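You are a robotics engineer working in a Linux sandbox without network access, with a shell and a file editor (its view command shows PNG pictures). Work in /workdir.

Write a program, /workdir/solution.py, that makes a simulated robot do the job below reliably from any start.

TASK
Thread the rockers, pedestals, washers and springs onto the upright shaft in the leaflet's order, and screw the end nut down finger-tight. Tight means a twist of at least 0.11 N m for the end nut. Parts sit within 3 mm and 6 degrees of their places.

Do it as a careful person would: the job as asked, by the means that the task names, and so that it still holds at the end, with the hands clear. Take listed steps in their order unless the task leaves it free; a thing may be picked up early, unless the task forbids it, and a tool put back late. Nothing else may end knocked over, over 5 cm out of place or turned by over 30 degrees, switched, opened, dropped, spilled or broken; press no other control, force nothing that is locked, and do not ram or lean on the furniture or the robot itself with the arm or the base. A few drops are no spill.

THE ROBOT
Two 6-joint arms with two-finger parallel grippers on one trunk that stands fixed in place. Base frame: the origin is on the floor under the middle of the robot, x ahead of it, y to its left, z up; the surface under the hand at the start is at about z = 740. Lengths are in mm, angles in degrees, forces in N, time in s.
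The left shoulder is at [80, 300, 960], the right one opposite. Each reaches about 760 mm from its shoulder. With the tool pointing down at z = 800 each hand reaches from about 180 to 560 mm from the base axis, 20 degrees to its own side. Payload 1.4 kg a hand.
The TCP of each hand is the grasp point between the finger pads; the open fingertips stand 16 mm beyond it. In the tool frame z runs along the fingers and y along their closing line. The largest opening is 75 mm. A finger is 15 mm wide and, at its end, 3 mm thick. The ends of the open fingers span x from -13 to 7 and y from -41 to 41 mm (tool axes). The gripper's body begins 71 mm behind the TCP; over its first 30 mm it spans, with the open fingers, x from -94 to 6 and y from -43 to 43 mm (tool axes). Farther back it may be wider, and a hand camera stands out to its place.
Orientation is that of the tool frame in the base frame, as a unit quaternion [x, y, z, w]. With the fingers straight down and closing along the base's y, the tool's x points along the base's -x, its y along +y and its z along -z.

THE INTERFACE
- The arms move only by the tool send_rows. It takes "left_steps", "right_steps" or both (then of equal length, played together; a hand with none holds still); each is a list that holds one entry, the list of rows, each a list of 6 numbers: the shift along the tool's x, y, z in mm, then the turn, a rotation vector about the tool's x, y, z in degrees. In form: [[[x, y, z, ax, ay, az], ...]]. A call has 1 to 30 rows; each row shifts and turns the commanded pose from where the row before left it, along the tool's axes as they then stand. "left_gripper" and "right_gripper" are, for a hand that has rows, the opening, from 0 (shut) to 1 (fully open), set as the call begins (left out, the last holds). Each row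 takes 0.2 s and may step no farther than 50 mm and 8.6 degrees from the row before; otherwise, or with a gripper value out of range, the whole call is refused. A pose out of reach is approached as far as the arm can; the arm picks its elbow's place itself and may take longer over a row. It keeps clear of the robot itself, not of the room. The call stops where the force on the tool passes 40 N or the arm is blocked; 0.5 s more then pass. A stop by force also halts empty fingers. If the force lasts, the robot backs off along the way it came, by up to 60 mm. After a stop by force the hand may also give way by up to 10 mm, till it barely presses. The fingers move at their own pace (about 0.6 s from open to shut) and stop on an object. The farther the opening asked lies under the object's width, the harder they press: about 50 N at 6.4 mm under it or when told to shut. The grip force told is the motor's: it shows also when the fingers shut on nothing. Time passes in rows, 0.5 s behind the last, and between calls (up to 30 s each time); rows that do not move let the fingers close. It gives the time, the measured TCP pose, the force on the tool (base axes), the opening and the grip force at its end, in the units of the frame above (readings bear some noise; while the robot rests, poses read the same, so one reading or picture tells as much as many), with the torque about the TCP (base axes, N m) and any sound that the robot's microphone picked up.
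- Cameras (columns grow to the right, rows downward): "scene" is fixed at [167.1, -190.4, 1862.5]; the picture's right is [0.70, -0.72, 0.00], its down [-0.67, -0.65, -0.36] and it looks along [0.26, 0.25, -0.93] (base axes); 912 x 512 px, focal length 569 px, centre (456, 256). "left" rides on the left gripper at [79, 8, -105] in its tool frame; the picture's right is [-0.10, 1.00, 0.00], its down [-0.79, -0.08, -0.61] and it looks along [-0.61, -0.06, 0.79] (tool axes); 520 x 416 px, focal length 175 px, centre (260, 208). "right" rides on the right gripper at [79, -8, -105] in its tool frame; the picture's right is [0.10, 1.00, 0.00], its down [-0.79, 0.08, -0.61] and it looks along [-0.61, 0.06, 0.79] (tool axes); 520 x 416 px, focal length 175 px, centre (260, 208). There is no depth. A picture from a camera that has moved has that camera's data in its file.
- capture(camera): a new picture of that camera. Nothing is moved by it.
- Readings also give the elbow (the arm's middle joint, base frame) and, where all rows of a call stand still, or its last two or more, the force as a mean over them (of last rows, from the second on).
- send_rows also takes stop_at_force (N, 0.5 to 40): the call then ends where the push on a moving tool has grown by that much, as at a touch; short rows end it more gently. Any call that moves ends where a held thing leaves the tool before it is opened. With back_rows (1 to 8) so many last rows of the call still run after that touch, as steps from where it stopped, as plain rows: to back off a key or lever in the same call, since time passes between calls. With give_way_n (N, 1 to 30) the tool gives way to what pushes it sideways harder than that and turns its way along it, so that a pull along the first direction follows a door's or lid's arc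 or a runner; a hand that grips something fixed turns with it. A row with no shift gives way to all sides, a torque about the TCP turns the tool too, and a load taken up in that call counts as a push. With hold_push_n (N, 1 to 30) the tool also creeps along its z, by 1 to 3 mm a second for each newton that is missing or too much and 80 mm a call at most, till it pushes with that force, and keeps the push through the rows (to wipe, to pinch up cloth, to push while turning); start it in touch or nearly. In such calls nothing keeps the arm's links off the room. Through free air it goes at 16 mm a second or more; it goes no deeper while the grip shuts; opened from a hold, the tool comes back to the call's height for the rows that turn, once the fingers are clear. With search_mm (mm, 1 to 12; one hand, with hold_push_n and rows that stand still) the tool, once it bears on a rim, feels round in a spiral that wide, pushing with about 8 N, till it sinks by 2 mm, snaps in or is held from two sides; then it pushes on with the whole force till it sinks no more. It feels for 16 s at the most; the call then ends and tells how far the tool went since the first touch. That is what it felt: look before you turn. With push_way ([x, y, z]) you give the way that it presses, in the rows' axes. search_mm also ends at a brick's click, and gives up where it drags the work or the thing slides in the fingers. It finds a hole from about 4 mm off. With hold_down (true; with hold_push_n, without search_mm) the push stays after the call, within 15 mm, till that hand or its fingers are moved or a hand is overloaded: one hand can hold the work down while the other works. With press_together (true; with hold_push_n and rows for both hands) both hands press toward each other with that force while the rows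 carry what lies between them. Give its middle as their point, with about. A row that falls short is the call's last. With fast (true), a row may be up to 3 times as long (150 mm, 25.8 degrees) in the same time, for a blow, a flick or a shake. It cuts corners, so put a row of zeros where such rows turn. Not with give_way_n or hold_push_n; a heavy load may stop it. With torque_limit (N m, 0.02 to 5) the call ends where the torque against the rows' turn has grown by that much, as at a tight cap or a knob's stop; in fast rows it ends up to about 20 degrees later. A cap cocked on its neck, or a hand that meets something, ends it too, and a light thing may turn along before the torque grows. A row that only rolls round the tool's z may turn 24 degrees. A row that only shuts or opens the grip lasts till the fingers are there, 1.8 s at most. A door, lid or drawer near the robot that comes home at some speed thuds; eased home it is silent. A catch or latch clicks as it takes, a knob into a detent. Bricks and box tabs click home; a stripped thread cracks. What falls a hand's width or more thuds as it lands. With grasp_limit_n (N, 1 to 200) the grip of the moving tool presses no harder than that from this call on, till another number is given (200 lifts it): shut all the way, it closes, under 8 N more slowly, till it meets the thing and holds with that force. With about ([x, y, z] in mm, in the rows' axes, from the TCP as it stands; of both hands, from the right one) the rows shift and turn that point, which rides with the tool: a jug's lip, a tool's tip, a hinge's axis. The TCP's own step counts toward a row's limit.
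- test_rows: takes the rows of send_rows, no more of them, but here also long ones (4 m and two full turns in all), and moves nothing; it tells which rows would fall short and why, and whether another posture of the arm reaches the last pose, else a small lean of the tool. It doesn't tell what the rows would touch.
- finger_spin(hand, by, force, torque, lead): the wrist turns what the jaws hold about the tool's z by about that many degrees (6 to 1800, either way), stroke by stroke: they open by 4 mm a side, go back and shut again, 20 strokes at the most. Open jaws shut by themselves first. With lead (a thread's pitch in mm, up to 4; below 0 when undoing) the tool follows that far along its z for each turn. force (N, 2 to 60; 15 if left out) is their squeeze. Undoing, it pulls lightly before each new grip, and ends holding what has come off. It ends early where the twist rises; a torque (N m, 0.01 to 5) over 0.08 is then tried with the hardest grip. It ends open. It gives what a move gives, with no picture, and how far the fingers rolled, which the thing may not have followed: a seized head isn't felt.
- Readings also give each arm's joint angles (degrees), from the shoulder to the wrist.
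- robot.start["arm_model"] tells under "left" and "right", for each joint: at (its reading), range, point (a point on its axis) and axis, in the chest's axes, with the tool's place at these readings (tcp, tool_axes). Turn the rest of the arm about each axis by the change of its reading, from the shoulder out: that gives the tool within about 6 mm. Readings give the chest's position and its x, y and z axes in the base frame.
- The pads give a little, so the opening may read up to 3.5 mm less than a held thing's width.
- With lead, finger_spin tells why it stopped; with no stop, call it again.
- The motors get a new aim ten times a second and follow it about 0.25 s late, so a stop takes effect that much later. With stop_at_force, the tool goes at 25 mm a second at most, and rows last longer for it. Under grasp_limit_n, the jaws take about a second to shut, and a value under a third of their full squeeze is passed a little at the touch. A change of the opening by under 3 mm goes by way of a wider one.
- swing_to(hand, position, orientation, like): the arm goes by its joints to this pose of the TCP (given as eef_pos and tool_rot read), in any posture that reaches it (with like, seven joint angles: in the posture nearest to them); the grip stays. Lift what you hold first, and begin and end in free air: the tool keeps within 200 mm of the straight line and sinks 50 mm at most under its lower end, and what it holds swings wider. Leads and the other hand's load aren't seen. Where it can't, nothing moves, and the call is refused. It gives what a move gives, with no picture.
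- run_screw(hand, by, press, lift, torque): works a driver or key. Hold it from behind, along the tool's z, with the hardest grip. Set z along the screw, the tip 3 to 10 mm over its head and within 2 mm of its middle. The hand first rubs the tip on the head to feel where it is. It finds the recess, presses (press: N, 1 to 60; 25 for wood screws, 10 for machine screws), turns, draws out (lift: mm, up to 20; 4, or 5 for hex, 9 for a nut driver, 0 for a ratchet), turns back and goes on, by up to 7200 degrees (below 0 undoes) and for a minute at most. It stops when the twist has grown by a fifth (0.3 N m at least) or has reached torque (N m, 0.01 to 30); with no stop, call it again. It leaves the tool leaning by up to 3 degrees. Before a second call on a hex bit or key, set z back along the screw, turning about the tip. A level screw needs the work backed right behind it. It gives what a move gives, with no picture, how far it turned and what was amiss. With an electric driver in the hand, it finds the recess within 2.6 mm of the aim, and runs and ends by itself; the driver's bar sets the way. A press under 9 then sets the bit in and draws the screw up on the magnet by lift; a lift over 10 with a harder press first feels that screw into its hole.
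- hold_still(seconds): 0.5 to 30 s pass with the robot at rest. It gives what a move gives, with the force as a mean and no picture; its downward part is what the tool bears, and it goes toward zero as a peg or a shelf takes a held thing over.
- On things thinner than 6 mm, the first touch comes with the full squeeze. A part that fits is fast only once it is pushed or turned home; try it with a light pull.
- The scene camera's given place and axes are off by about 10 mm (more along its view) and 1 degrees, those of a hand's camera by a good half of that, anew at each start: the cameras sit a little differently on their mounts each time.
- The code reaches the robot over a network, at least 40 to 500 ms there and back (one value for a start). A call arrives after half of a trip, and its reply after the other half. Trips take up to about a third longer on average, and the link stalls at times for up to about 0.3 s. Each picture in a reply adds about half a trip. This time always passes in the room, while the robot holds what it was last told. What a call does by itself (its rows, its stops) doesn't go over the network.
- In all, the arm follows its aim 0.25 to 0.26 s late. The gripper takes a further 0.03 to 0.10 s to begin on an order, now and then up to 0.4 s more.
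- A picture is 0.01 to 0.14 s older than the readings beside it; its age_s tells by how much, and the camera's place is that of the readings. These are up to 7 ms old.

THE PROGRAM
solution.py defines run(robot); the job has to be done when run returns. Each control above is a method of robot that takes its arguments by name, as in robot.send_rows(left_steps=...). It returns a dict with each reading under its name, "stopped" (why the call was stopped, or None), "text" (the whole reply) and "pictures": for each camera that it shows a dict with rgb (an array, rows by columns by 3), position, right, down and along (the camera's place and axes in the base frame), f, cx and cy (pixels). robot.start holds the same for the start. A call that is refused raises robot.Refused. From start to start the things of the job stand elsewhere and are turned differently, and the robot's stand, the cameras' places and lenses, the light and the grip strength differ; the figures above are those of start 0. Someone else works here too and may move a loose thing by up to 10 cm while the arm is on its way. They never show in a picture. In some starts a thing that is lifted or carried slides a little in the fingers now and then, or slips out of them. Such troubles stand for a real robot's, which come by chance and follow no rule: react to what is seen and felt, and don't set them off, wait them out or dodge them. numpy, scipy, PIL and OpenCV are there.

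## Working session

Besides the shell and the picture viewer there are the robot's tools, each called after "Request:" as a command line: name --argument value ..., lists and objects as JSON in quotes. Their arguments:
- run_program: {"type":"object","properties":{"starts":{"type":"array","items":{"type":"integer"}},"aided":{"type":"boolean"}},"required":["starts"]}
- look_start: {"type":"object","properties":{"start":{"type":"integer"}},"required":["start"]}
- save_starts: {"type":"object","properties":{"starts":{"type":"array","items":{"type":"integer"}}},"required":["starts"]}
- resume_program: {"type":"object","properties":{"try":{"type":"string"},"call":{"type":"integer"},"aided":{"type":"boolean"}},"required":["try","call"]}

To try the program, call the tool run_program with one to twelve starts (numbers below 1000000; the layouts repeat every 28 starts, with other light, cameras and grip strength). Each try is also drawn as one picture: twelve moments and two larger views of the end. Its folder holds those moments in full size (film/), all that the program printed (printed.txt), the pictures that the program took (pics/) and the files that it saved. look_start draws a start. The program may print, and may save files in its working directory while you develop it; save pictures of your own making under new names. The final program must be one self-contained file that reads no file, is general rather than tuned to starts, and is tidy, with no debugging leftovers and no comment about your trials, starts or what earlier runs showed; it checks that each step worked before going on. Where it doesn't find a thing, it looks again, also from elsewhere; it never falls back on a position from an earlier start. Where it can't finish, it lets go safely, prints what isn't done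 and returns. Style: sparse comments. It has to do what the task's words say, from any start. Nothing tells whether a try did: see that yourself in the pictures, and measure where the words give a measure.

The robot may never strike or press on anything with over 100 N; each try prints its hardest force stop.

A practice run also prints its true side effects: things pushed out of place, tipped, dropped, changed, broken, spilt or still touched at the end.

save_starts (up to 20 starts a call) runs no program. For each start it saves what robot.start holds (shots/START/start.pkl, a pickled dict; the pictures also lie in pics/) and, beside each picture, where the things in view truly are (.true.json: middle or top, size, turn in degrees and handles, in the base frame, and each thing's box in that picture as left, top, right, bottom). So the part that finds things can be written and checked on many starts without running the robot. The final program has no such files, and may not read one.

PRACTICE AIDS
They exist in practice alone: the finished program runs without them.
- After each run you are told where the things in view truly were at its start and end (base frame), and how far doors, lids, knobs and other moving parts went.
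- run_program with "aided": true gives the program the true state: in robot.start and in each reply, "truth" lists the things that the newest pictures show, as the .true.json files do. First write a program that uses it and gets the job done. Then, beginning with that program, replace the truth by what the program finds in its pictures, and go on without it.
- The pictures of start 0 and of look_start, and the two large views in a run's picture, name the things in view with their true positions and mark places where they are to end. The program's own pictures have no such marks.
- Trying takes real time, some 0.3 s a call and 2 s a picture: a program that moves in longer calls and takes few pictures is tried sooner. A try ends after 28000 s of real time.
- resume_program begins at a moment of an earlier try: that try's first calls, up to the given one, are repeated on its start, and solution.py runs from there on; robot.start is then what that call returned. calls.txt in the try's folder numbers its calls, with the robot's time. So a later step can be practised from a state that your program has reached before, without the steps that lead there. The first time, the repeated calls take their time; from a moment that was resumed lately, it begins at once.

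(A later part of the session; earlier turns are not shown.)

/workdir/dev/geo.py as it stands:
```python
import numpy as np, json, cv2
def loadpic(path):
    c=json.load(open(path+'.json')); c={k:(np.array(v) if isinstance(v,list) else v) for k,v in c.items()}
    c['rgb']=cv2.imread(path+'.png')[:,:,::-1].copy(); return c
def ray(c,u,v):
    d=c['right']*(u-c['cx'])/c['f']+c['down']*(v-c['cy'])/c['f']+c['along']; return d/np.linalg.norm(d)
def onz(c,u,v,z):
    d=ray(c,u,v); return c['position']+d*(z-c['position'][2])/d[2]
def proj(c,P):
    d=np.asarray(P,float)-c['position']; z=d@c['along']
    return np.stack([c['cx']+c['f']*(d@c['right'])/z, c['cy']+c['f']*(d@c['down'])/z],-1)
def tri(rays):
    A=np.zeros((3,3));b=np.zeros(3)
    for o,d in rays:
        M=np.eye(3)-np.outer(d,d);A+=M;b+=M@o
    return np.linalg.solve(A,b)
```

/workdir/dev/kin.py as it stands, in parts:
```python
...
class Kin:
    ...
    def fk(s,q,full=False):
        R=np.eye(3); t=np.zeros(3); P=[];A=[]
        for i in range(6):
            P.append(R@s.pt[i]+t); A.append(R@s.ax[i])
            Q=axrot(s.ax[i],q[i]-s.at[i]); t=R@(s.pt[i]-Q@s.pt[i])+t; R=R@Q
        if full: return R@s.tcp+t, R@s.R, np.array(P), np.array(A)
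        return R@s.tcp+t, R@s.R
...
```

View /tmp/a.png

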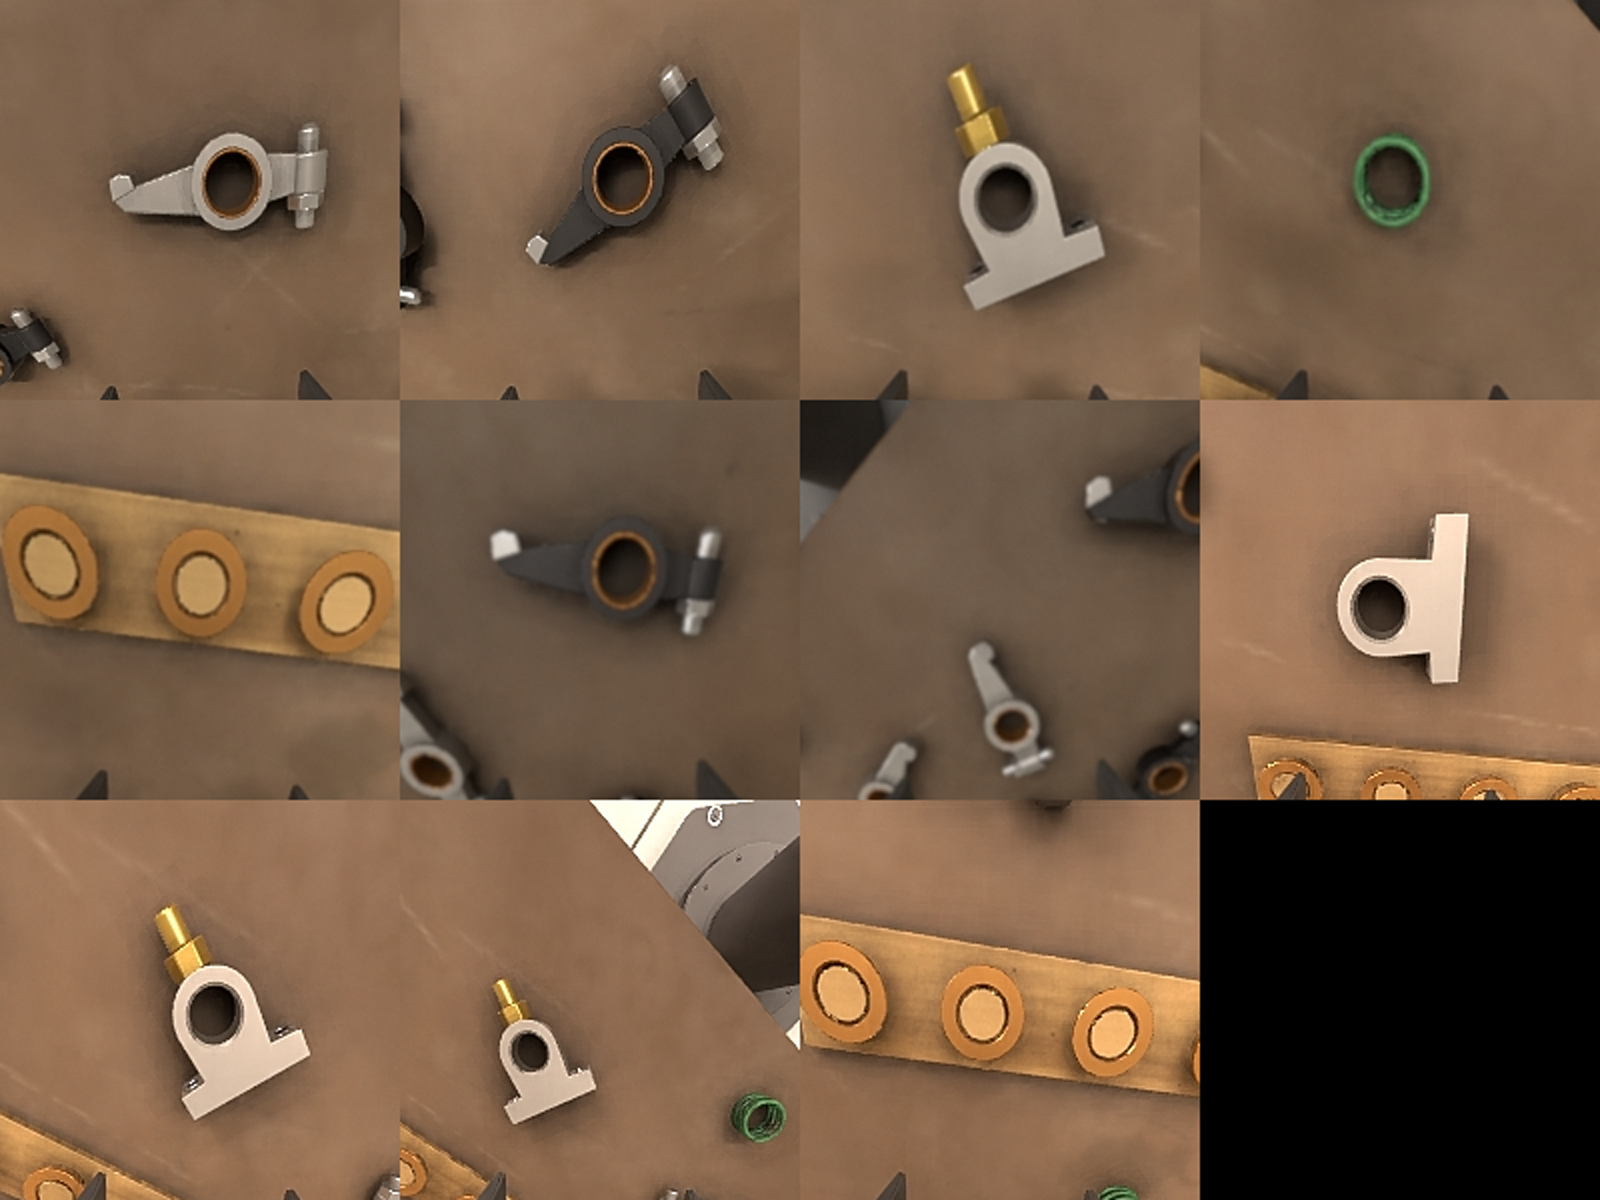

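```bash
cd /workdir; cat >> dev/geo.py <<'EOF'
def ortho(c,org,ex,ey,w,h,s):
    """picture resampled on the plane through org; s px per mm; ey points up in the result"""
    u,v=np.meshgrid((np.arange(int(w*s))+.5)/s-w/2,h/2-(np.arange(int(h*s))+.5)/s)
    P=np.asarray(org)+u[...,None]*np.asarray(ex)+v[...,None]*np.asarray(ey)
    m=(proj(c,P)-0.5).astype(np.float32)
    return cv2.remap(c['rgb'],m[...,0],m[...,1],cv2.INTER_CUBIC)
def grid(im,w,h,s,step=10):
    im=np.ascontiguousarray(im); o=im.copy()
    for x in range(-int(w/2)//step*step,int(w/2)+1,step):
        cv2.line(o,(int((x+w/2)*s),0),(int((x+w/2)*s),im.shape[0]),(0,255,255) if x else (255,0,0),1)
    for y in range(-int(h/2)//step*step,int(h/2)+1,step):
        cv2.line(o,(0,int((h/2-y)*s)),(im.shape[1],int((h/2-y)*s)),(0,255,255) if y else (255,0,0),1)
    return cv2.addWeighted(im,.65,o,.35,0)
EOF
cat > /tmp/t.py <<'EOF'
import sys; sys.path.insert(0,'/workdir/dev')
from geo import *; import pickle
out=[]
for run,i in [('006_start1',0),('006_start1',1),('006_start1',28),('006_start11',28),('006_start11',31),('006_start1',29)]:
    D=pickle.load(open(f'/workdir/runs/{run}/log.pkl','rb')); e=D['log'][i]; c=e['pic']
    t=min([t for t in D['start']['truth'] if t['name']==e['tag'][4:]],key=lambda t:np.linalg.norm(np.array(t['centre'])-c['position']))
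    a=np.radians(t['yaw']); ex=np.array([np.cos(a),np.sin(a),0]); ey=np.array([-np.sin(a),np.cos(a),0])
    org=np.array(t['centre']); org[2]=t['foot_top_z'][1]
    print(t, (c['position']-org)@ex,(c['position']-org)@ey,(c['position']-org)[2])
    im=ortho(c,org,ex,ey,100,80,6)
    out.append(grid(im,100,80,6)[:,:,::-1])
im=np.vstack([np.hstack(out[k:k+3]) for k in range(0,len(out),3)])
cv2.imwrite('/tmp/a.png',im)
EOF
python3 /tmp/t.py
```

```text
{'name': 'inlet rocker', 'centre': [357.0, 357.0, 749.0], 'size': [82.0, 34.0, 18.0], 'yaw': -77.0, 'tilt': 0, 'foot_top_z': [740.0, 758.0]} 1.2429324666718868 -13.731537382365227 151.39999999999998
{'name': 'exhaust rocker', 'centre': [443.0, 243.0, 749.0], 'size': [82.0, 34.0, 18.0], 'yaw': -63.0, 'tilt': 0, 'foot_top_z': [740.0, 758.0]} -7.416587587734324 -10.811300964891558 150.10000000000002
{'name': 'oil-feed pedestal', 'centre': [309.0, -309.0, 751.0], 'size': [54.0, 67.0, 22.0], 'yaw': 119.0, 'tilt': 0, 'foot_top_z': [740.0, 762.0]} 8.213263684181744 14.198320311012166 142.0
{'name': 'plain pedestal', 'centre': [359.0, -307.0, 751.0], 'size': [54.0, 47.0, 22.0], 'yaw': -172.0, 'tilt': 0, 'foot_top_z': [740.0, 762.0]} 14.498060097712836 -1.0277418951793769 145.10000000000002
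{'name': 'thrust washer', 'centre': [445.0, -302.0, 757.0], 'size': [32.0, 32.0, 2.0], 'yaw': -90.0, 'tilt': 0, 'foot_top_z': [756.0, 758.0]} -2.8000000000000123 -16.399999999999977 148.60000000000002
{'name': 'spacer spring', 'centre': [296.0, -186.0, 752.0], 'size': [26.0, 26.0, 24.0], 'yaw': -39.0, 'tilt': 0, 'foot_top_z': [740.0, 764.0]} -5.653307090469618 -13.199246908094624 141.79999999999995
```

View /tmp/a.png

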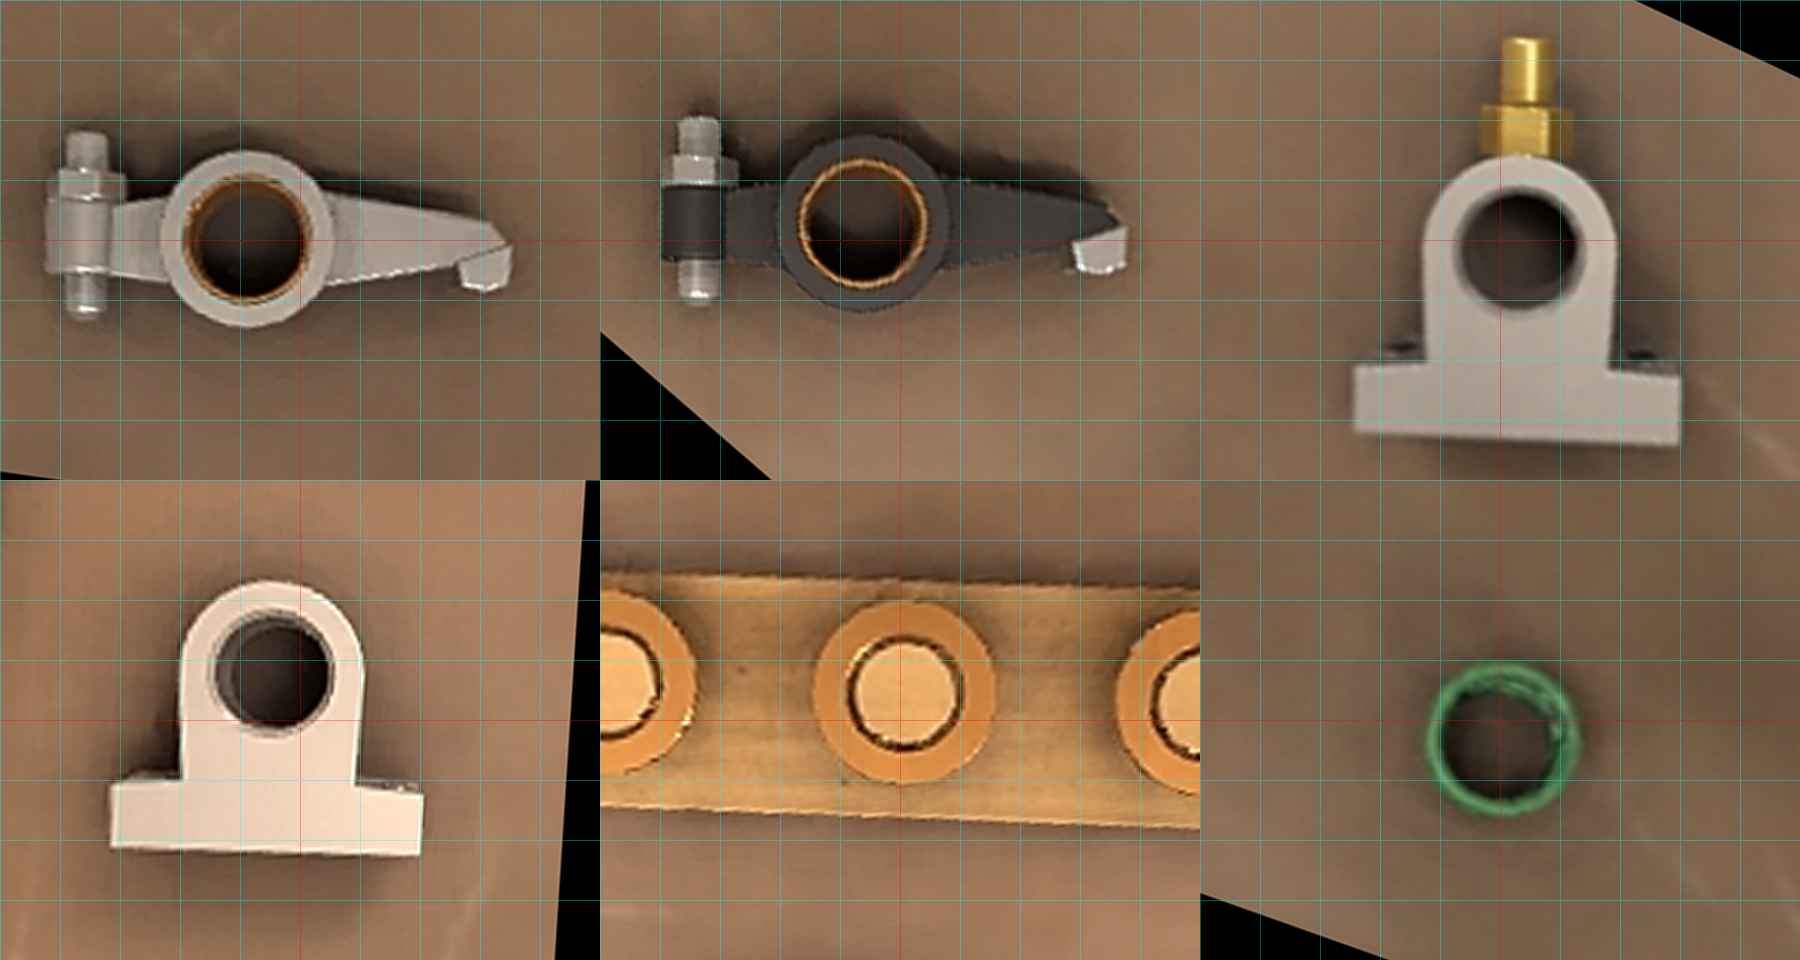

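```bash
cd /workdir; cat > dev/vis.py <<'EOF'
import numpy as np, cv2
from scipy.spatial import ConvexHull
from scipy.spatial.transform import Rotation as Rot

def rotv(v): return Rot.from_rotvec(v).as_matrix()
def Rz(a): return rotv([0, 0, np.radians(a)])

def circle(r, n=32, phase=0.0):
    a = phase + np.arange(n) * 2 * np.pi / n
    return np.c_[r * np.cos(a), r * np.sin(a)]
def level(xy, z): return np.c_[xy, np.full(len(xy), float(z))]
def prism(xy, z0, z1): return np.vstack([level(xy, z0), level(xy, z1)])
def rect(x0, x1, y0, y1): return np.array([[x0, y0], [x1, y0], [x1, y1], [x0, y1]], float)
def rod_y(x, z, r, y0, y1, n=12): return prism(circle(r, n) + [x, z], y0, y1)[:, [0, 2, 1]]

class Shape:
    """A union of convex pieces, with closed curves for its visible creases."""
    def __init__(self, pieces, creases=(), mute=()):
        self.pieces = [np.asarray(p, float) for p in pieces]
        self.mute = set(mute)
        planes = [np.unique(ConvexHull(p).equations.round(5), axis=0) for p in self.pieces]
        self.planes = np.vstack(planes)
        self.first = np.cumsum([0] + [len(p) for p in planes[:-1]])
        self.a = np.vstack([np.zeros((0, 3))] + list(creases))
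        self.b = np.vstack([np.zeros((0, 3))] + [np.roll(c, -1, 0) for c in creases])
        self.radius = max(np.linalg.norm(p, axis=1).max() for p in self.pieces)

    def hides(self, eye, pts, grow=0.0, short=0.4):
        d = pts - eye
        n, c = self.planes[:, :3], self.planes[:, 3] - grow
        den = d @ n.T
        den[np.abs(den) < 1e-9] = 1e-9
        t = -(n @ eye + c) / den
        t0 = np.maximum.reduceat(np.where(den < 0, t, -np.inf), self.first, 1)
        t1 = np.minimum.reduceat(np.where(den > 0, t, np.inf), self.first, 1)
        end = 1 - short / np.linalg.norm(d, axis=1)
        return ((t0 < t1) & (t0 < end[:, None]) & (t1 > 0)).any(1)

    def edges(self, view, R, t, gap=2.0):
        eye = R.T @ (view.C - t)
        A, B = [self.a], [self.b]
        for k, p in enumerate(self.pieces):
            uv, z = view.project(p @ R.T + t)
            if k in self.mute or z.min() < 15:
                continue
            i = cv2.convexHull(uv.astype(np.float32), returnPoints=False).ravel()
            A.append(p[i]); B.append(p[np.roll(i, -1)])
        A, B = np.vstack(A), np.vstack(B)
        (ua, za), (ub, zb) = view.project(A @ R.T + t), view.project(B @ R.T + t)
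        size = np.where(np.minimum(za, zb) > 15, np.minimum(np.linalg.norm(ub - ua, axis=1), 600), 0)
        total = np.cumsum(size)
        if not len(total) or total[-1] < gap: return np.zeros((0, 3)), np.zeros((0, 2))
        s = np.arange(gap / 2, total[-1], gap)
        i = np.searchsorted(total, s)
        w = 1 - (total[i] - s) / size[i]
        P = A[i] + w[:, None] * (B - A)[i]
        d = (ub - ua)[i] / np.linalg.norm((ub - ua)[i], axis=1)[:, None]
        seen = ~self.hides(eye, P, -0.15)
        return P[seen], np.c_[d[:, 1], -d[:, 0]][seen]

ROCKER = Shape([prism(circle(15), 0, 18),
    prism(np.array([[12, 8], [43, 3], [47, -1], [38, -4], [12, -8.5]]), 3, 15),
    prism(np.array([[37.5, -4], [47, -1], [46.5, -7.5], [42, -9.3], [38.5, -8.3]]), 3, 15),
    prism(np.array([[-12, 7.5], [-25, 6], [-25, -6], [-12, -7.5]]), 3.5, 14.5),
    rod_y(-28, 9, 6, -6, 7), rod_y(-28, 9, 6.6, 7, 12, 6), rod_y(-28, 9, 3.6, -14.5, 19)],
    [level(circle(15), 18), level(circle(11), 18)])
_hub = np.vstack([circle(16)[:17], [[-16, -20], [16, -20]]])
_top = np.vstack([circle(16)[:17], [[-16, -20], [-27, -20], [-27, -31], [27, -31], [27, -20], [16, -20]]])
_ped = [prism(_hub, 0, 22), prism(rect(-27, 27, -31, -20), 0, 22)]
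_pc = [level(_top, 22), level(circle(10.8), 22)]
PLAIN = Shape(_ped, _pc)
OIL = Shape(_ped + [rod_y(0, 11, 7.8, 15, 25, 6), rod_y(0, 11, 4.3, 25, 36)], _pc)
SPRING = Shape([prism(circle(13), 0, 24)], [level(circle(13), 23)])
WASHER = Shape([prism(circle(16), 0, 2)], [level(circle(10), 2)])
NUT = Shape([prism(circle(13), 0, 2), prism(circle(10.4, 6), 2, 14)], [level(circle(10.4, 6), 14), level(circle(6), 14)])
SHAPES = {'inlet rocker': ROCKER, 'exhaust rocker': ROCKER, 'plain pedestal': PLAIN, 'oil-feed pedestal': OIL, 'spacer spring': SPRING, 'thrust washer': WASHER, 'end nut': NUT}
CENTRE = {'inlet rocker': [6, 2, 9], 'exhaust rocker': [6, 2, 9], 'plain pedestal': [0, -7.5, 11], 'oil-feed pedestal': [0, 2.5, 11], 'spacer spring': [0, 0, 12], 'thrust washer': [0, 0, 1], 'end nut': [0, 0, 7]}
def truth_pose(t):
    R = Rz(t['yaw']); return R, np.array(t['centre']) - R @ CENTRE[t['name']]

class View:
    def __init__(self, pic):
        self.rgb = pic['rgb']
        u, _, v = np.linalg.svd(np.c_[pic['right'], pic['down'], pic['along']])
        self.R, self.C = u @ v, np.array(pic['position'], float)
        self.f, self.c = pic['f'], np.array([pic['cx'], pic['cy']])
        g = np.log(cv2.GaussianBlur(self.rgb.astype(np.float32), (0, 0), 0.6) + 14)
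        chroma = np.dstack([g[..., 0] - g[..., 2], g[..., 1] - (g[..., 0] + g[..., 2]) / 2])
        self.feat = np.dstack([g.mean(2), cv2.GaussianBlur(chroma, (0, 0), 0.6) * [2.0, 3.0]]).astype(np.float32)
        self.blind = np.zeros(self.rgb.shape[:2], bool)
    def project(self, P):
        d = (P - self.C) @ self.R
        return self.c + self.f * d[..., :2] / np.maximum(d[..., 2:], 1e-3), d[..., 2]
    def sample(self, img, uv):
        m = (uv - 0.5).astype(np.float32)
        return cv2.remap(img, m[..., 0], m[..., 1], cv2.INTER_LINEAR, borderMode=cv2.BORDER_REPLICATE)
    def visible(self, uv):
        h, w = self.blind.shape
        ok = (uv[:, 0] > 3) & (uv[:, 0] < w - 3) & (uv[:, 1] > 3) & (uv[:, 1] < h - 3)
        i = np.where(ok[:, None], uv, 0).astype(int)
        return ok & ~self.blind[i[:, 1], i[:, 0]]
    def profiles(self, uv, n, reach):
        s = np.arange(-reach - 1, reach + 1.01, 0.5)
        p = self.sample(self.feat, uv[:, None] + s[None, :, None] * n[:, None])
        return s[2:-2], np.linalg.norm(p[:, 3:-1] - p[:, 1:-3], axis=2)
    def match(self, P, n, reach):
        """Offset of the likeliest edge along each normal, its weight, and d(offset)/d(point)."""
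        uv, z = self.project(P)
        s, g = self.profiles(uv, n, np.ceil(reach + 1))
        l, m, r = g[:, :-2], g[:, 1:-1], g[:, 2:]
        at = s[1:-1] + 0.25 * (r - l) / np.maximum(2 * m - l - r, 1e-6)
        strength = np.where((m >= l) & (m > r), m * m / (m * m + 0.07 ** 2), 0)
        score = strength * np.sqrt(m) * np.exp(-np.clip(at / reach, -5, 5) ** 2 * 1.5)
        k = np.arange(len(P)), score.argmax(1)
        J = (np.c_[self.f * n, -((uv - self.c) * n).sum(1)] / z[:, None]) @ self.R.T
        return np.clip(at[k], -20, 20), strength[k], J
EOF
cat > dev/dbg.py <<'EOF'
import numpy as np, cv2
from vis import *
def overlay(view, objs, k=3, box=None, gamma=0.8):
    im = (255*(view.rgb[:, :, ::-1]/255.)**gamma).astype(np.uint8)
    x0, y0, x1, y1 = box or (0, 0, im.shape[1], im.shape[0])
    M = np.float32([[k, 0, -x0*k + (k-1)/2], [0, k, -y0*k + (k-1)/2]])
    im = cv2.warpAffine(im, M, (int((x1-x0)*k), int((y1-y0)*k)), flags=cv2.INTER_CUBIC)
    for sh, R, t in objs:
        P, n = sh.edges(view, R, t, 1.5)
        if not len(P): continue
        uv, z = view.project(P @ R.T + t)
        for u in uv[(np.abs(uv) < 2000).all(1)]:
            cv2.circle(im, (int(((u[0]-x0)*k-.5)*8), int(((u[1]-y0)*k-.5)*8)), 6, (255, 255, 0), -1, cv2.LINE_AA, 3)
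    return im
def sheet(ims, n):
    h = max(i.shape[0] for i in ims); w = max(i.shape[1] for i in ims)
    ims = [np.pad(i, ((0, h-i.shape[0]), (0, w-i.shape[1]), (0, 0))) for i in ims]
    while len(ims) % n: ims.append(ims[0]*0)
    return np.vstack([np.hstack(ims[k:k+n]) for k in range(0, len(ims), n)])
def hand_blind(v):
    m = np.zeros(v.blind.shape, np.uint8)
    cv2.fillPoly(m, [np.array([[200,180],[235,180],[235,280],[295,280],[295,180],[330,180],[425,280],[400,416],[130,416],[105,280]])], 1)
    v.blind = m > 0
def fit_cam(v, objs, coarse=True):
    def pts():
        PP, NN = [], []
        for sh, R, t in objs:
            P, n = sh.edges(v, R, t)
            P = P @ R.T + t; ok = v.visible(v.project(P)[0])
            PP.append(P[ok]); NN.append(n[ok])
        return np.vstack(PP), np.vstack(NN)
    if coarse:
        f = cv2.GaussianBlur(v.feat, (0, 0), 1.0)
        gx, gy = cv2.Sobel(f, cv2.CV_32F, 1, 0)/8, cv2.Sobel(f, cv2.CV_32F, 0, 1)/8
        T = np.dstack([(gx*gx-gy*gy).sum(2), 2*(gx*gy).sum(2)]); m = (gx*gx+gy*gy).sum(2)
        T = cv2.GaussianBlur(T/(m+0.03**2)[..., None], (0, 0), 1.0)
        P, n = pts()
        if len(P) < 50: return None
        P, n = P[::2], n[::2]
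        d = (P - v.C); N2 = np.c_[n[:, 0]**2-n[:, 1]**2, 2*n[:, 0]*n[:, 1]]
        g = np.radians(np.arange(-7, 7.1, 0.7)); g2 = np.radians(np.arange(-6, 6.1, 1.5))
        W = np.stack(np.meshgrid(g, g, g2), -1).reshape(-1, 3)
        Rs = v.R @ Rot.from_rotvec(W).as_matrix()
        q = np.einsum('nj,kji->kni', d, Rs)
        sc = (v.sample(T, v.c + v.f*q[..., :2]/q[..., 2:]) * N2).sum(2).mean(1)
        v.R = Rs[sc.argmax()]
    for reach in [5, 5, 4, 3, 3, 2, 2, 1.5, 1.5, 1.5]:
        P, n = pts()
        if len(P) < 50: return None
        r, w, J = v.match(P, n, reach)
        A = -np.c_[J, np.cross(P - v.C, J)]
        x = np.zeros(6)
        for _ in range(4):
            ww = w/(1+((r-A@x)/(0.3*reach))**2)
            H = (A.T*ww)@A + np.diag([1/100.]*3+[1/0.01]*3)
            x = np.linalg.solve(H, (A.T*ww)@r)
        v.C = v.C + x[:3]; v.R = rotv(x[3:]) @ v.R
    return (w*(np.abs(r) < 0.8)).mean(), len(P), np.sqrt(np.diag(np.linalg.inv(H)))
EOF
cat > /tmp/t.py <<'EOF'
import sys; sys.path.insert(0,'/workdir/dev')
from dbg import *; import pickle,time
np.set_printoptions(precision=1,suppress=True,linewidth=200)
for run in ['006_start1','006_start11']:
    D=pickle.load(open(f'/workdir/runs/{run}/log.pkl','rb'))
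    objs=[(SHAPES[t['name']],)+truth_pose(t) for t in D['start']['truth']]
    res={}
    for i,e in enumerate(D['log']):
        if e['tag']!='rand': continue
        v=View(e['pic']); hand_blind(v); C0,R0=v.C.copy(),v.R.copy()
        q=fit_cam(v,objs)
        if q is None: continue
        res[i]=(v.C,v.R,q)
        if run=='006_start1' and i%2==0: print(i,e['cam'],'%.2f %d'%q[:2],'dC',v.C-C0,'dR',Rot.from_matrix(v.R@R0.T).as_rotvec(degrees=True),'sd',q[2][:3].max().round(1),np.array(e['read'][e['cam']+'_joint angles']))
    pickle.dump(res,open(f'/tmp/{run}.cams','wb'))
EOF
time python3 /tmp/t.py
```

```text
2 left 0.66 643 dC [-6.6  1.5 -1.1] dR [-0.7 -0.5  0.3] sd 0.9 [-17.5  27.3   0.   88.1  56.9  71.3 -64.3]
4 left 0.63 1110 dC [-5.4 -2.4  2.2] dR [-0.5 -0.3  0.1] sd 0.5 [ -6.3  18.6   0.   90.3  62.7  87.2 -16.7]
6 left 0.64 1117 dC [-5.4 -2.6 -0.3] dR [-0.4  0.1 -0.4] sd 0.4 [ 17.5 -24.4   0.  131.6  33.1 104.    5.7]
8 left 0.68 659 dC [-6.6 -5.1  0.9] dR [ 0.1  0.1 -0.3] sd 2.0 [ 15.6  18.6   0.   84.   35.5 105.4   4. ]
10 left 0.69 864 dC [-5.7  1.5  0.4] dR [-0.4 -0.5  0.3] sd 0.8 [-11.4 -12.1   0.  124.9  41.5  55.  -48.3]
12 left 0.66 796 dC [-3.8 -2.4  2.5] dR [-0.7  0.1 -0.2] sd 1.3 [-10.7  14.5   0.   77.   59.9  82.7  -9. ]
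14 left 0.65 1254 dC [-5.5  0.5  2.2] dR [-0.4 -0.1  0.2] sd 0.3 [  7.4  35.3   0.   78.   53.7  84.2 -13. ]
16 left 0.70 888 dC [-8.1  4.1 -0.3] dR [-0.5 -0.7  0.3] sd 0.6 [ 13.4   4.5   0.  112.9  49.   68.1 -70.8]
18 left 0.63 433 dC [-6.  -0.7  0.3] dR [-0.7 -0.4 -0.2] sd 2.7 [-25.  -12.4   0.  107.7  44.3  78.9  -9.7]
20 left 0.64 601 dC [-5.9  3.2  1. ] dR [-0.1  0.2 -0. ] sd 2.1 [  8.6  26.8   0.   62.6  46.   58.  -32.2]
24 left 0.67 763 dC [-5.8  1.3  0.9] dR [-0.5 -0.2  0.2] sd 0.6 [  7.7   6.2   0.  114.4  46.9  76.7 -34.6]
26 left 0.64 810 dC [-5.4  1.   1.1] dR [-0.4  0.   0. ] sd 0.5 [ 19.2   7.7   0.  115.7  42.1  80.4 -26.9]
32 right 0.58 732 dC [-6.6  3.1  5.3] dR [-1.2 -3.9  0.4] sd 0.7 [ 13.2   1.5   0.  110.3  55.7  66.  -74.2]
34 right 0.61 1118 dC [-3.4 -1.2  3.9] dR [-2.1 -2.6 -0. ] sd 0.3 [-10.9  21.5   0.  111.1  20.   44.9 -41.9]
36 right 0.60 1038 dC [-4.3  0.5  2.2] dR [-1.4 -2.9  0. ] sd 0.6 [  4.    0.4   0.  101.5  53.4  77.9 -22.8]
38 right 0.59 1074 dC [-5.3  2.9  0.4] dR [-1.3 -2.8  0.5] sd 0.9 [ 4.3  8.8  0.  77.  76.  88.   4.4]
40 right 0.60 812 dC [-5.6  1.   3.2] dR [-1.2 -3.4  0. ] sd 0.5 [  7.2  -6.8   0.  119.2  42.3  69.2 -50.3]
42 right 0.63 1046 dC [-5.5  2.8 -2.1] dR [-0.5 -3.2  0.5] sd 0.8 [18.8 17.2  0.  80.2 75.1 87.3 -5.2]
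44 right 0.65 797 dC [-6.4  0.6  0.5] dR [-0.4 -3.6  0.5] sd 0.6 [ 13.    5.2   0.  103.   58.1  80.7 -45.7]
46 right 0.62 325 dC [-2.9  1.   6.8] dR [-0.8 -2.  -0.6] sd 2.0 [  4.9   8.8   0.  126.9 -17.2  81.2   9.1]
48 right 0.57 802 dC [-4.4  2.5  3.1] dR [-0.3 -2.7 -0.1] sd 2.3 [20.5  0.8  0.  83.9 55.7 95.  -7.4]
50 right 0.58 1112 dC [-4.9  3.  -0.6] dR [-0.7 -3.   0.4] sd 0.7 [16.9  8.6  0.  91.9 61.3 91.4  3.2]
52 right 0.62 925 dC [-5.   0.2  2.6] dR [-0.8 -3.5 -0.1] sd 0.4 [ 12.7  -9.3   0.  135.5  22.   68.6 -41. ]
54 right 0.62 608 dC [-3.3 -3.4  1.6] dR [-1.9 -2.4  0.7] sd 0.8 [-17.9   6.2   0.  114.4  46.3  74.3 -52.6]
56 right 0.59 938 dC [-5.6 -4.5  2.7] dR [-2.4 -1.9 -0.3] sd 0.7 [-36.9  -1.8   0.  134.4   6.4  37.5 -34.5]
real	1m0.330s
user	1m1.193s
sys	0m4.584s
```

```bash
cd /workdir; sed -i 's/np.sqrt(np.diag(np.linalg.inv(H)))$/H/' dev/dbg.py; sed -i "s/'sd',q\[2\]\[:3\].max().round(1),//; s/if run=='006_start1' and i%2==0: print/if 0: print/" /tmp/t.py; export OMP_NUM_THREADS=1; python3 /tmp/t.py; cat > /tmp/e.py <<'EOF'
import sys; sys.path.insert(0,'/workdir/dev')
from dbg import *; from kin import *; import pickle,time
np.set_printoptions(precision=2,suppress=True,linewidth=200)
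for run in ['006_start1','006_start11']:
    D=pickle.load(open(f'/workdir/runs/{run}/log.pkl','rb')); res=pickle.load(open(f'/tmp/{run}.cams','rb'))
    for h in ['left','right']:
        K=Kin(D['start'],h); rows=[]
        for i,(C,R,q) in res.items():
            e=D['log'][i]
            if e['cam']!=h or q[0]<0.5: continue
            v=View(e['pic']); jq=np.array(e['read'][h+'_joint angles'])[K.idx]
            p,Rt,P,A=K.fk(jq,True)
            err=np.r_[C-v.C,Rot.from_matrix(R@v.R.T).as_rotvec()]
            Jq=np.vstack([np.cross(A,v.C-P).T,A.T])*np.pi/180
            Jm=np.zeros((6,6)); Jm[:3,:3]=Rt; Jm[3:,3:]=Rt*np.pi/180
            Jb=np.zeros((6,6)); Jb[:3,:3]=np.eye(3); Jb[3:,3:]=np.eye(3)*np.pi/180; Jb[:3,3:]=np.cross(np.eye(3),v.C-P[0]).T*np.pi/180
            pts=[(P[1]+P[2])/2,(P[2]+P[3])/2,P[4],p+Rt@[-44,0,-110]]; ms=[1.4,1.0,0.7,0.8]; first=[1,2,3,5]
            tau=np.array([sum(m*9.81*A[j]@np.cross(x-P[j],[0,0,-1])/1000 for x,m,f in zip(pts,ms,first) if f>=j) for j in range(6)])
            L=np.linalg.cholesky(np.linalg.inv(np.linalg.inv(q[2])+np.diag([.2**2]*3+[.001**2]*3))).T
            rows.append((L,err,Jq,Jm,tau,Jb))
        for name,f,pri in [('mount',lambda r:r[3],[5]*3+[3]*3),('mount+off',lambda r:np.hstack([r[3],r[2]]),[5]*3+[3]*3+[2]*6),('m+o+sag',lambda r:np.hstack([r[3],r[2],r[2]*r[4]]),[5]*3+[3]*3+[2]*6+[1]*6),('m+o+sag+sign',lambda r:np.hstack([r[3],r[2],r[2]*r[4],r[2]*np.tanh(r[4]/0.05)]),[5]*3+[3]*3+[2]*6+[1]*12)]:
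            A=np.vstack([r[0]@f(r) for r in rows]); b=np.concatenate([r[0]@r[1] for r in rows])
            x=np.linalg.solve(A.T@A+np.diag(1/np.array(pri)**2.),A.T@b)
            E=np.array([r[1]-f(r)@x for r in rows])
            print(run,h,len(rows),name,'chi %.2f'%np.sqrt(((A@x-b)**2).mean()),'rms',np.median(np.abs(E[:,:3]),0)*1.48,np.degrees(np.median(np.abs(E[:,3:]),0))*1.48,'\n    ',x)
EOF
python3 /tmp/e.py
```

```text
006_start1 left 24 mount chi 3.00 rms [1.69 0.83 1.55] [0.18 0.35 0.19] 
     [ 3.61 -2.65 -3.68  0.34 -0.22 -0.14]
006_start1 left 24 mount+off chi 2.49 rms [1.41 0.62 1.38] [0.17 0.29 0.18] 
     [ 3.13 -0.66 -3.55 -0.18  0.03  1.32 -0.33  0.04 -0.1   0.13 -0.8   1.17]
006_start1 left 24 m+o+sag chi 2.29 rms [1.29 0.76 1.36] [0.19 0.29 0.14] 
     [ 2.59  0.17 -2.99 -0.13 -0.13  1.57 -0.32 -0.43 -0.47  0.04 -0.79  1.43  0.    0.04  0.1   0.14  1.14 -0.01]
006_start1 left 24 m+o+sag+sign chi 2.25 rms [1.36 0.78 1.33] [0.18 0.3  0.16] 
     [ 2.49 -0.28 -2.83 -0.12 -0.13  1.44 -0.36 -0.37 -0.35  0.03 -0.83  1.27  0.    0.04  0.1   0.17  0.24 -0.01  0.   -0.09 -0.09  0.01  0.18 -0.1 ]
006_start1 right 26 mount chi 9.55 rms [3.46 2.23 2.72] [1.45 1.55 0.6 ] 
     [-0.88  1.54 -4.21  1.84 -0.84 -1.52]
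006_start1 right 26 mount+off chi 4.06 rms [3.21 2.47 2.35] [0.22 0.36 0.11] 
     [ 0.94  3.89 -4.33  0.33 -0.06  0.83  0.5  -1.66  2.16 -2.88  1.15 -1.29]
006_start1 right 26 m+o+sag chi 3.26 rms [2.42 3.6  1.47] [0.32 0.46 0.18] 
     [-0.11  2.25 -2.71  0.18 -0.09  0.69  0.46 -3.42  2.69 -3.05  1.01 -1.12  0.    0.16  0.01  0.08  1.62  0.02]
006_start1 right 26 m+o+sag+sign chi 3.25 rms [2.44 3.58 1.48] [0.31 0.46 0.18] 
     [-0.06  2.24 -2.78  0.18 -0.07  0.69  0.47 -2.73  2.16 -2.45  1.03 -1.11  0.    0.16  0.01  0.07  1.76  0.02  0.   -0.68  0.54 -0.61 -0.05  0.38]
006_start11 left 2 mount chi 1.98 rms [ 5.73 14.38 30.25] [3.48 0.19 0.47] 
     [-1.43 -3.7  -3.61  0.49 -1.42 -1.53]
006_start11 left 2 mount+off chi 1.74 rms [ 5.73 14.95 30.13] [3.35 0.09 0.43] 
     [-3.87 -2.65 -1.06 -0.5  -2.28 -0.08 -0.55  0.24 -0.47  1.36 -1.22  0.87]
006_start11 left 2 m+o+sag chi 1.74 rms [ 5.65 14.9  30.18] [3.35 0.09 0.42] 
     [-3.41 -2.88 -0.41 -0.23 -2.34 -0.01 -0.56  0.38 -0.07  1.24 -0.94  0.93  0.   -0.01 -0.12  0.35 -0.04  0.  ]
006_start11 left 2 m+o+sag+sign chi 1.73 rms [ 5.59 14.91 30.08] [3.34 0.09 0.42] 
     [-3.32 -2.79 -0.22 -0.4  -2.34 -0.02 -0.57  0.42 -0.08  1.09 -0.84  0.91  0.   -0.02 -0.13  0.31 -0.04  0.    0.    0.1  -0.02  0.27 -0.32  0.  ]
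006_start11 right 26 mount chi 8.81 rms [3.26 3.34 2.06] [1.33 1.04 0.45] 
     [ 5.22 -3.15 -1.67 -1.5   0.95 -1.28]
006_start11 right 26 mount+off chi 4.83 rms [3.03 2.81 1.86] [0.32 0.22 0.16] 
     [ 3.21 -1.24 -1.16 -0.51  0.12 -0.06 -0.05  0.67 -0.66  1.78 -0.46 -1.76]
006_start11 right 26 m+o+sag chi 4.32 rms [2.09 2.64 1.69] [0.21 0.41 0.2 ] 
     [ 4.78  0.32  0.16 -0.6  -0.03  0.28 -0.02  1.73 -0.93  1.85 -0.2  -2.11  0.   -0.11 -0.09  0.68 -0.71 -0.02]
006_start11 right 26 m+o+sag+sign chi 4.11 rms [2.16 2.51 1.69] [0.38 0.39 0.16] 
     [ 4.17  0.81  0.56 -0.56 -0.16  0.36 -0.12  1.35 -0.82  1.54 -0.43 -2.31  0.   -0.09 -0.08  0.75 -2.24 -0.02  0.    0.34 -0.2   0.39  0.61 -0.47]
```

```bash
cd /workdir; export OMP_NUM_THREADS=1; cat > /tmp/o.py <<'EOF'
import sys; sys.path.insert(0,'/workdir/dev')
from dbg import *; import pickle,time
run='006_start1'
D=pickle.load(open(f'/workdir/runs/{run}/log.pkl','rb')); res=pickle.load(open(f'/tmp/{run}.cams','rb'))
objs=[(SHAPES[t['name']],)+truth_pose(t) for t in D['start']['truth']]
c=[]
for i,(C,R,q) in res.items():
    v=View(D['log'][i]['pic']); hand_blind(v); v.C,v.R=C,R
    for k,o in enumerate(objs):
        uv,z=v.project(o[2][None])
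        if v.visible(uv)[0] and 40<uv[0,0]<480 and uv[0,1]>30: c.append((np.linalg.norm(o[2]-C),i,k,uv[0]))
c.sort(key=lambda a:a[0]); ims=[]; cnt={}
for d,i,k,uv in c:
    nm=D['start']['truth'][k]['name']; cnt[nm]=cnt.get(nm,0)+1
    if cnt[nm]>2: continue
    v=View(D['log'][i]['pic']); v.C,v.R=res[i][:2]
    ims.append(overlay(v,objs,4,(uv[0]-55,uv[1]-45,uv[0]+55,uv[1]+45)))
cv2.imwrite('/tmp/a.png',sheet(ims,4))
r=pickle.load(open(f'/tmp/006_start11.cams','rb'))
print([(i,round(q[2][0],2)) for i,q in r.items()])
EOF
python3 /tmp/o.py
```

```text
[(2, np.float32(0.41)), (4, np.float32(0.44)), (5, np.float32(0.44)), (6, np.float32(0.36)), (7, np.float32(0.48)), (10, np.float32(0.43)), (11, np.float32(0.55)), (12, np.float32(0.5)), (13, np.float32(0.42)), (14, np.float32(0.42)), (15, np.float32(0.45)), (16, np.float32(0.45)), (17, np.float32(0.44)), (18, np.float32(0.45)), (19, np.float32(0.38)), (20, np.float32(0.43)), (21, np.float32(0.43)), (23, np.float32(0.41)), (24, np.float32(0.44)), (25, np.float32(0.48)), (26, np.float32(0.44)), (27, np.float32(0.43)), (32, np.float32(0.76)), (33, np.float32(0.68)), (34, np.float32(0.77)), (35, np.float32(0.68)), (36, np.float32(0.69)), (37, np.float32(0.73)), (38, np.float32(0.72)), (39, np.float32(0.72)), (40, np.float32(0.74)), (41, np.float32(0.72)), (42, np.float32(0.73)), (43, np.float32(0.72)), (44, np.float32(0.7)), (45, np.float32(0.69)), (46, np.float32(0.71)), (47, np.float32(0.81)), (48, np.float32(0.68)), (49, np.float32(0.7)), (50, np.float32(0.7)), (51, np.float32(0.71)), (52, np.float32(0.68)), (53, np.float32(0.71)), (54, np.float32(0.72)), (55, np.float32(0.72)), (56, np.float32(0.75)), (57, np.float32(0.69))]
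```

View /tmp/a.png

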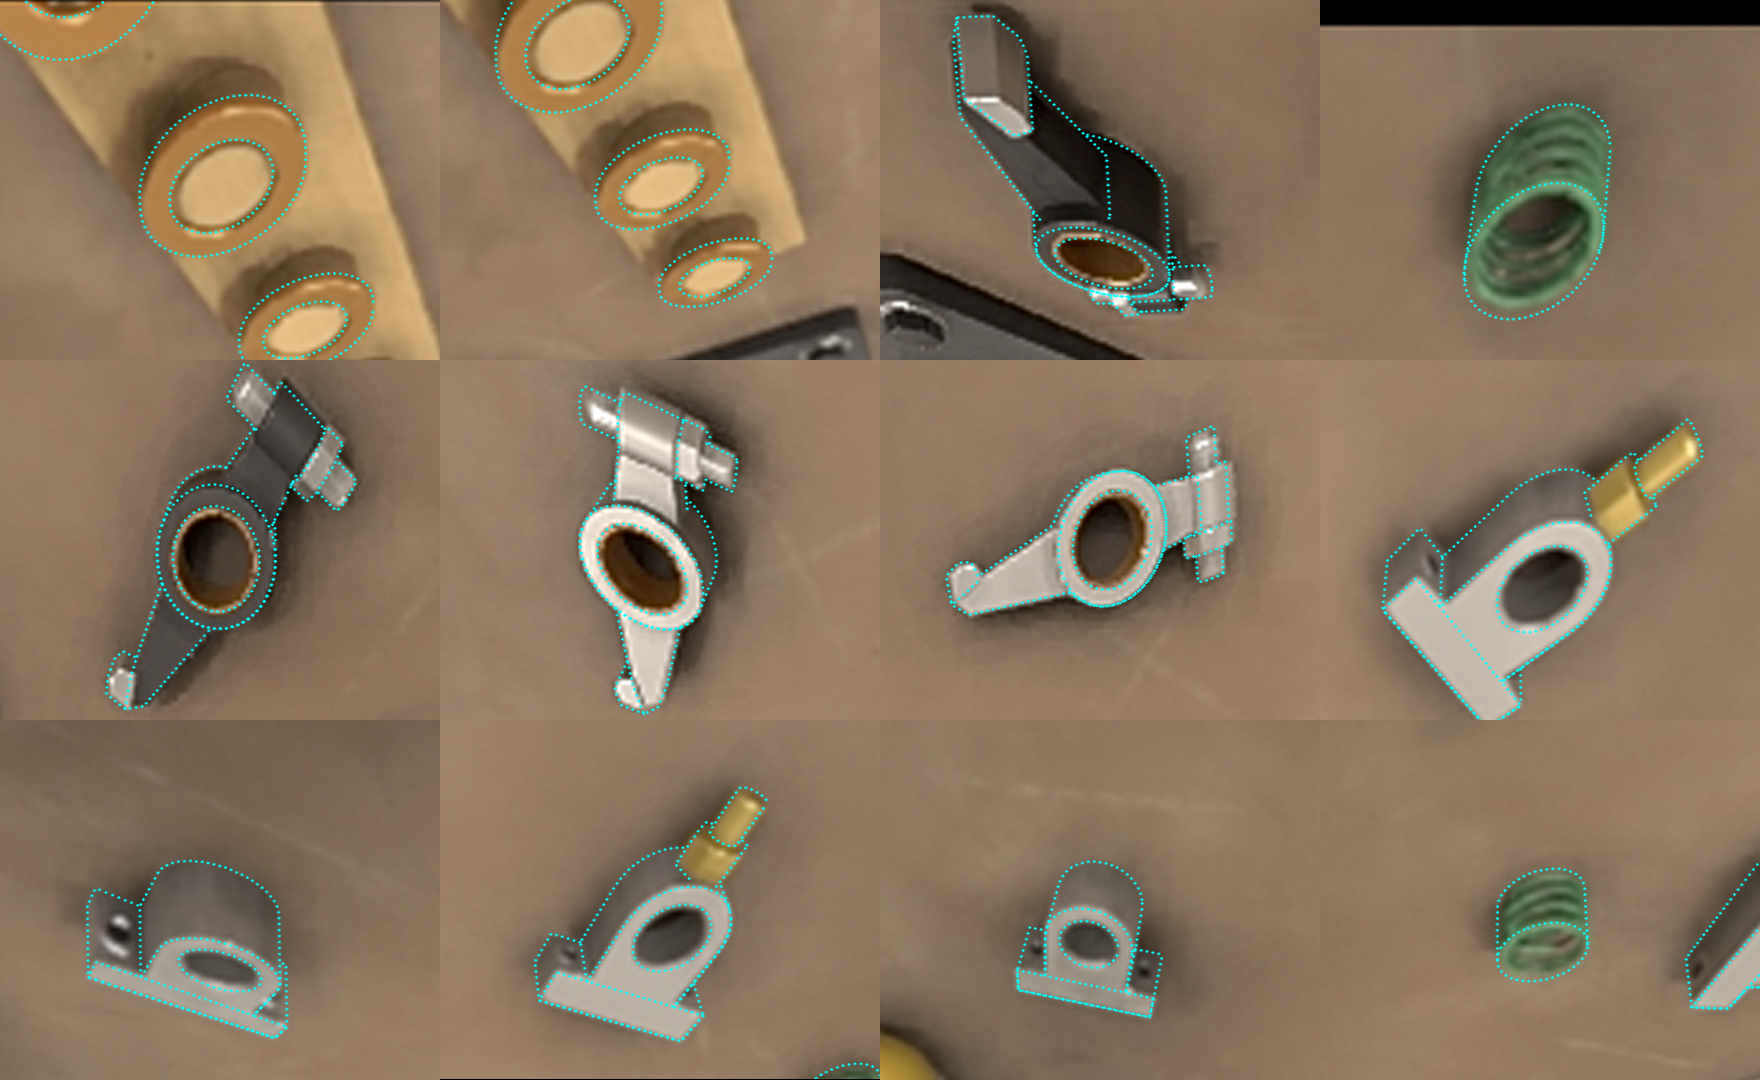

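```bash
cd /workdir; export OMP_NUM_THREADS=1; cat > /tmp/o.py <<'EOF'
import sys; sys.path.insert(0,'/workdir/dev')
from dbg import *; import pickle,time, geo
run='006_start1'
D=pickle.load(open(f'/workdir/runs/{run}/log.pkl','rb')); res=pickle.load(open(f'/tmp/{run}.cams','rb'))
def pic(i):
    p=dict(D['log'][i]['pic']); C,R,q=res[i]; p.update(position=C,right=R[:,0],down=R[:,1],along=R[:,2]); return p
S=np.array([450,0,752.])
c=[]
for i in res:
    p=pic(i); uv=geo.proj(p,S); ut=geo.proj(p,S+[0,0,290])
    if 60<uv[0]<460 and 40<uv[1]<190: c.append((np.linalg.norm(p['position']-S),i))
c.sort(); print(c)
ims=[geo.grid(geo.ortho(pic(i),S,[0,-1,0],[1,0,0],160,160,4),160,160,4)[:,:,::-1] for d,i in c[:3]]
im2=[]
for d,i in c[:3]:
    p=pic(i); f=S-p['position']; f[2]=0; f/=np.linalg.norm(f)
    im2.append(geo.grid(geo.ortho(p,S+[0,0,28],np.cross(f,[0,0,1]),[0,0,1],80,80,8),80,80,8)[:,:,::-1]); print(p['position']-S)
cv2.imwrite('/tmp/a.png',(255*(sheet(ims+im2,3)/255)**.65).astype(np.uint8))
EOF
python3 /tmp/o.py
```

```text
[(np.float64(358.22861805845395), 19), (np.float64(365.7107291858359), 14), (np.float64(369.1271662509858), 37), (np.float64(398.4509604106196), 52), (np.float64(406.2428047991777), 16), (np.float64(412.76577676882096), 34), (np.float64(413.0447246488887), 47), (np.float64(419.48766230138625), 27), (np.float64(419.4939346408106), 32), (np.float64(425.18554709477615), 49), (np.float64(425.83962261777594), 50), (np.float64(436.7129655911476), 6), (np.float64(438.08417110095627), 42), (np.float64(439.76166131311834), 21), (np.float64(443.41551206205), 7), (np.float64(446.18875335100506), 31), (np.float64(446.3318818845846), 53), (np.float64(448.0839111880869), 5), (np.float64(448.11170027559956), 40), (np.float64(449.3528802009722), 41), (np.float64(466.32813700867825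), 17), (np.float64(468.6598540218589), 48), (np.float64(471.5239540900081), 36), (np.float64(483.73892469321424), 4), (np.float64(488.4455382838854), 10), (np.float64(490.78544973816787), 15), (np.float64(500.6729596288634), 38), (np.float64(512.4813870556194), 43), (np.float64(523.1609303568277), 56), (np.float64(558.7391652030328), 13), (np.float64(589.6172393581065), 23)]
[-140.94073646  313.49359496  100.92183869]
[-56.59677655 285.23328923 221.77266071]
[  10.97632204 -278.65157239  241.84227592]
```

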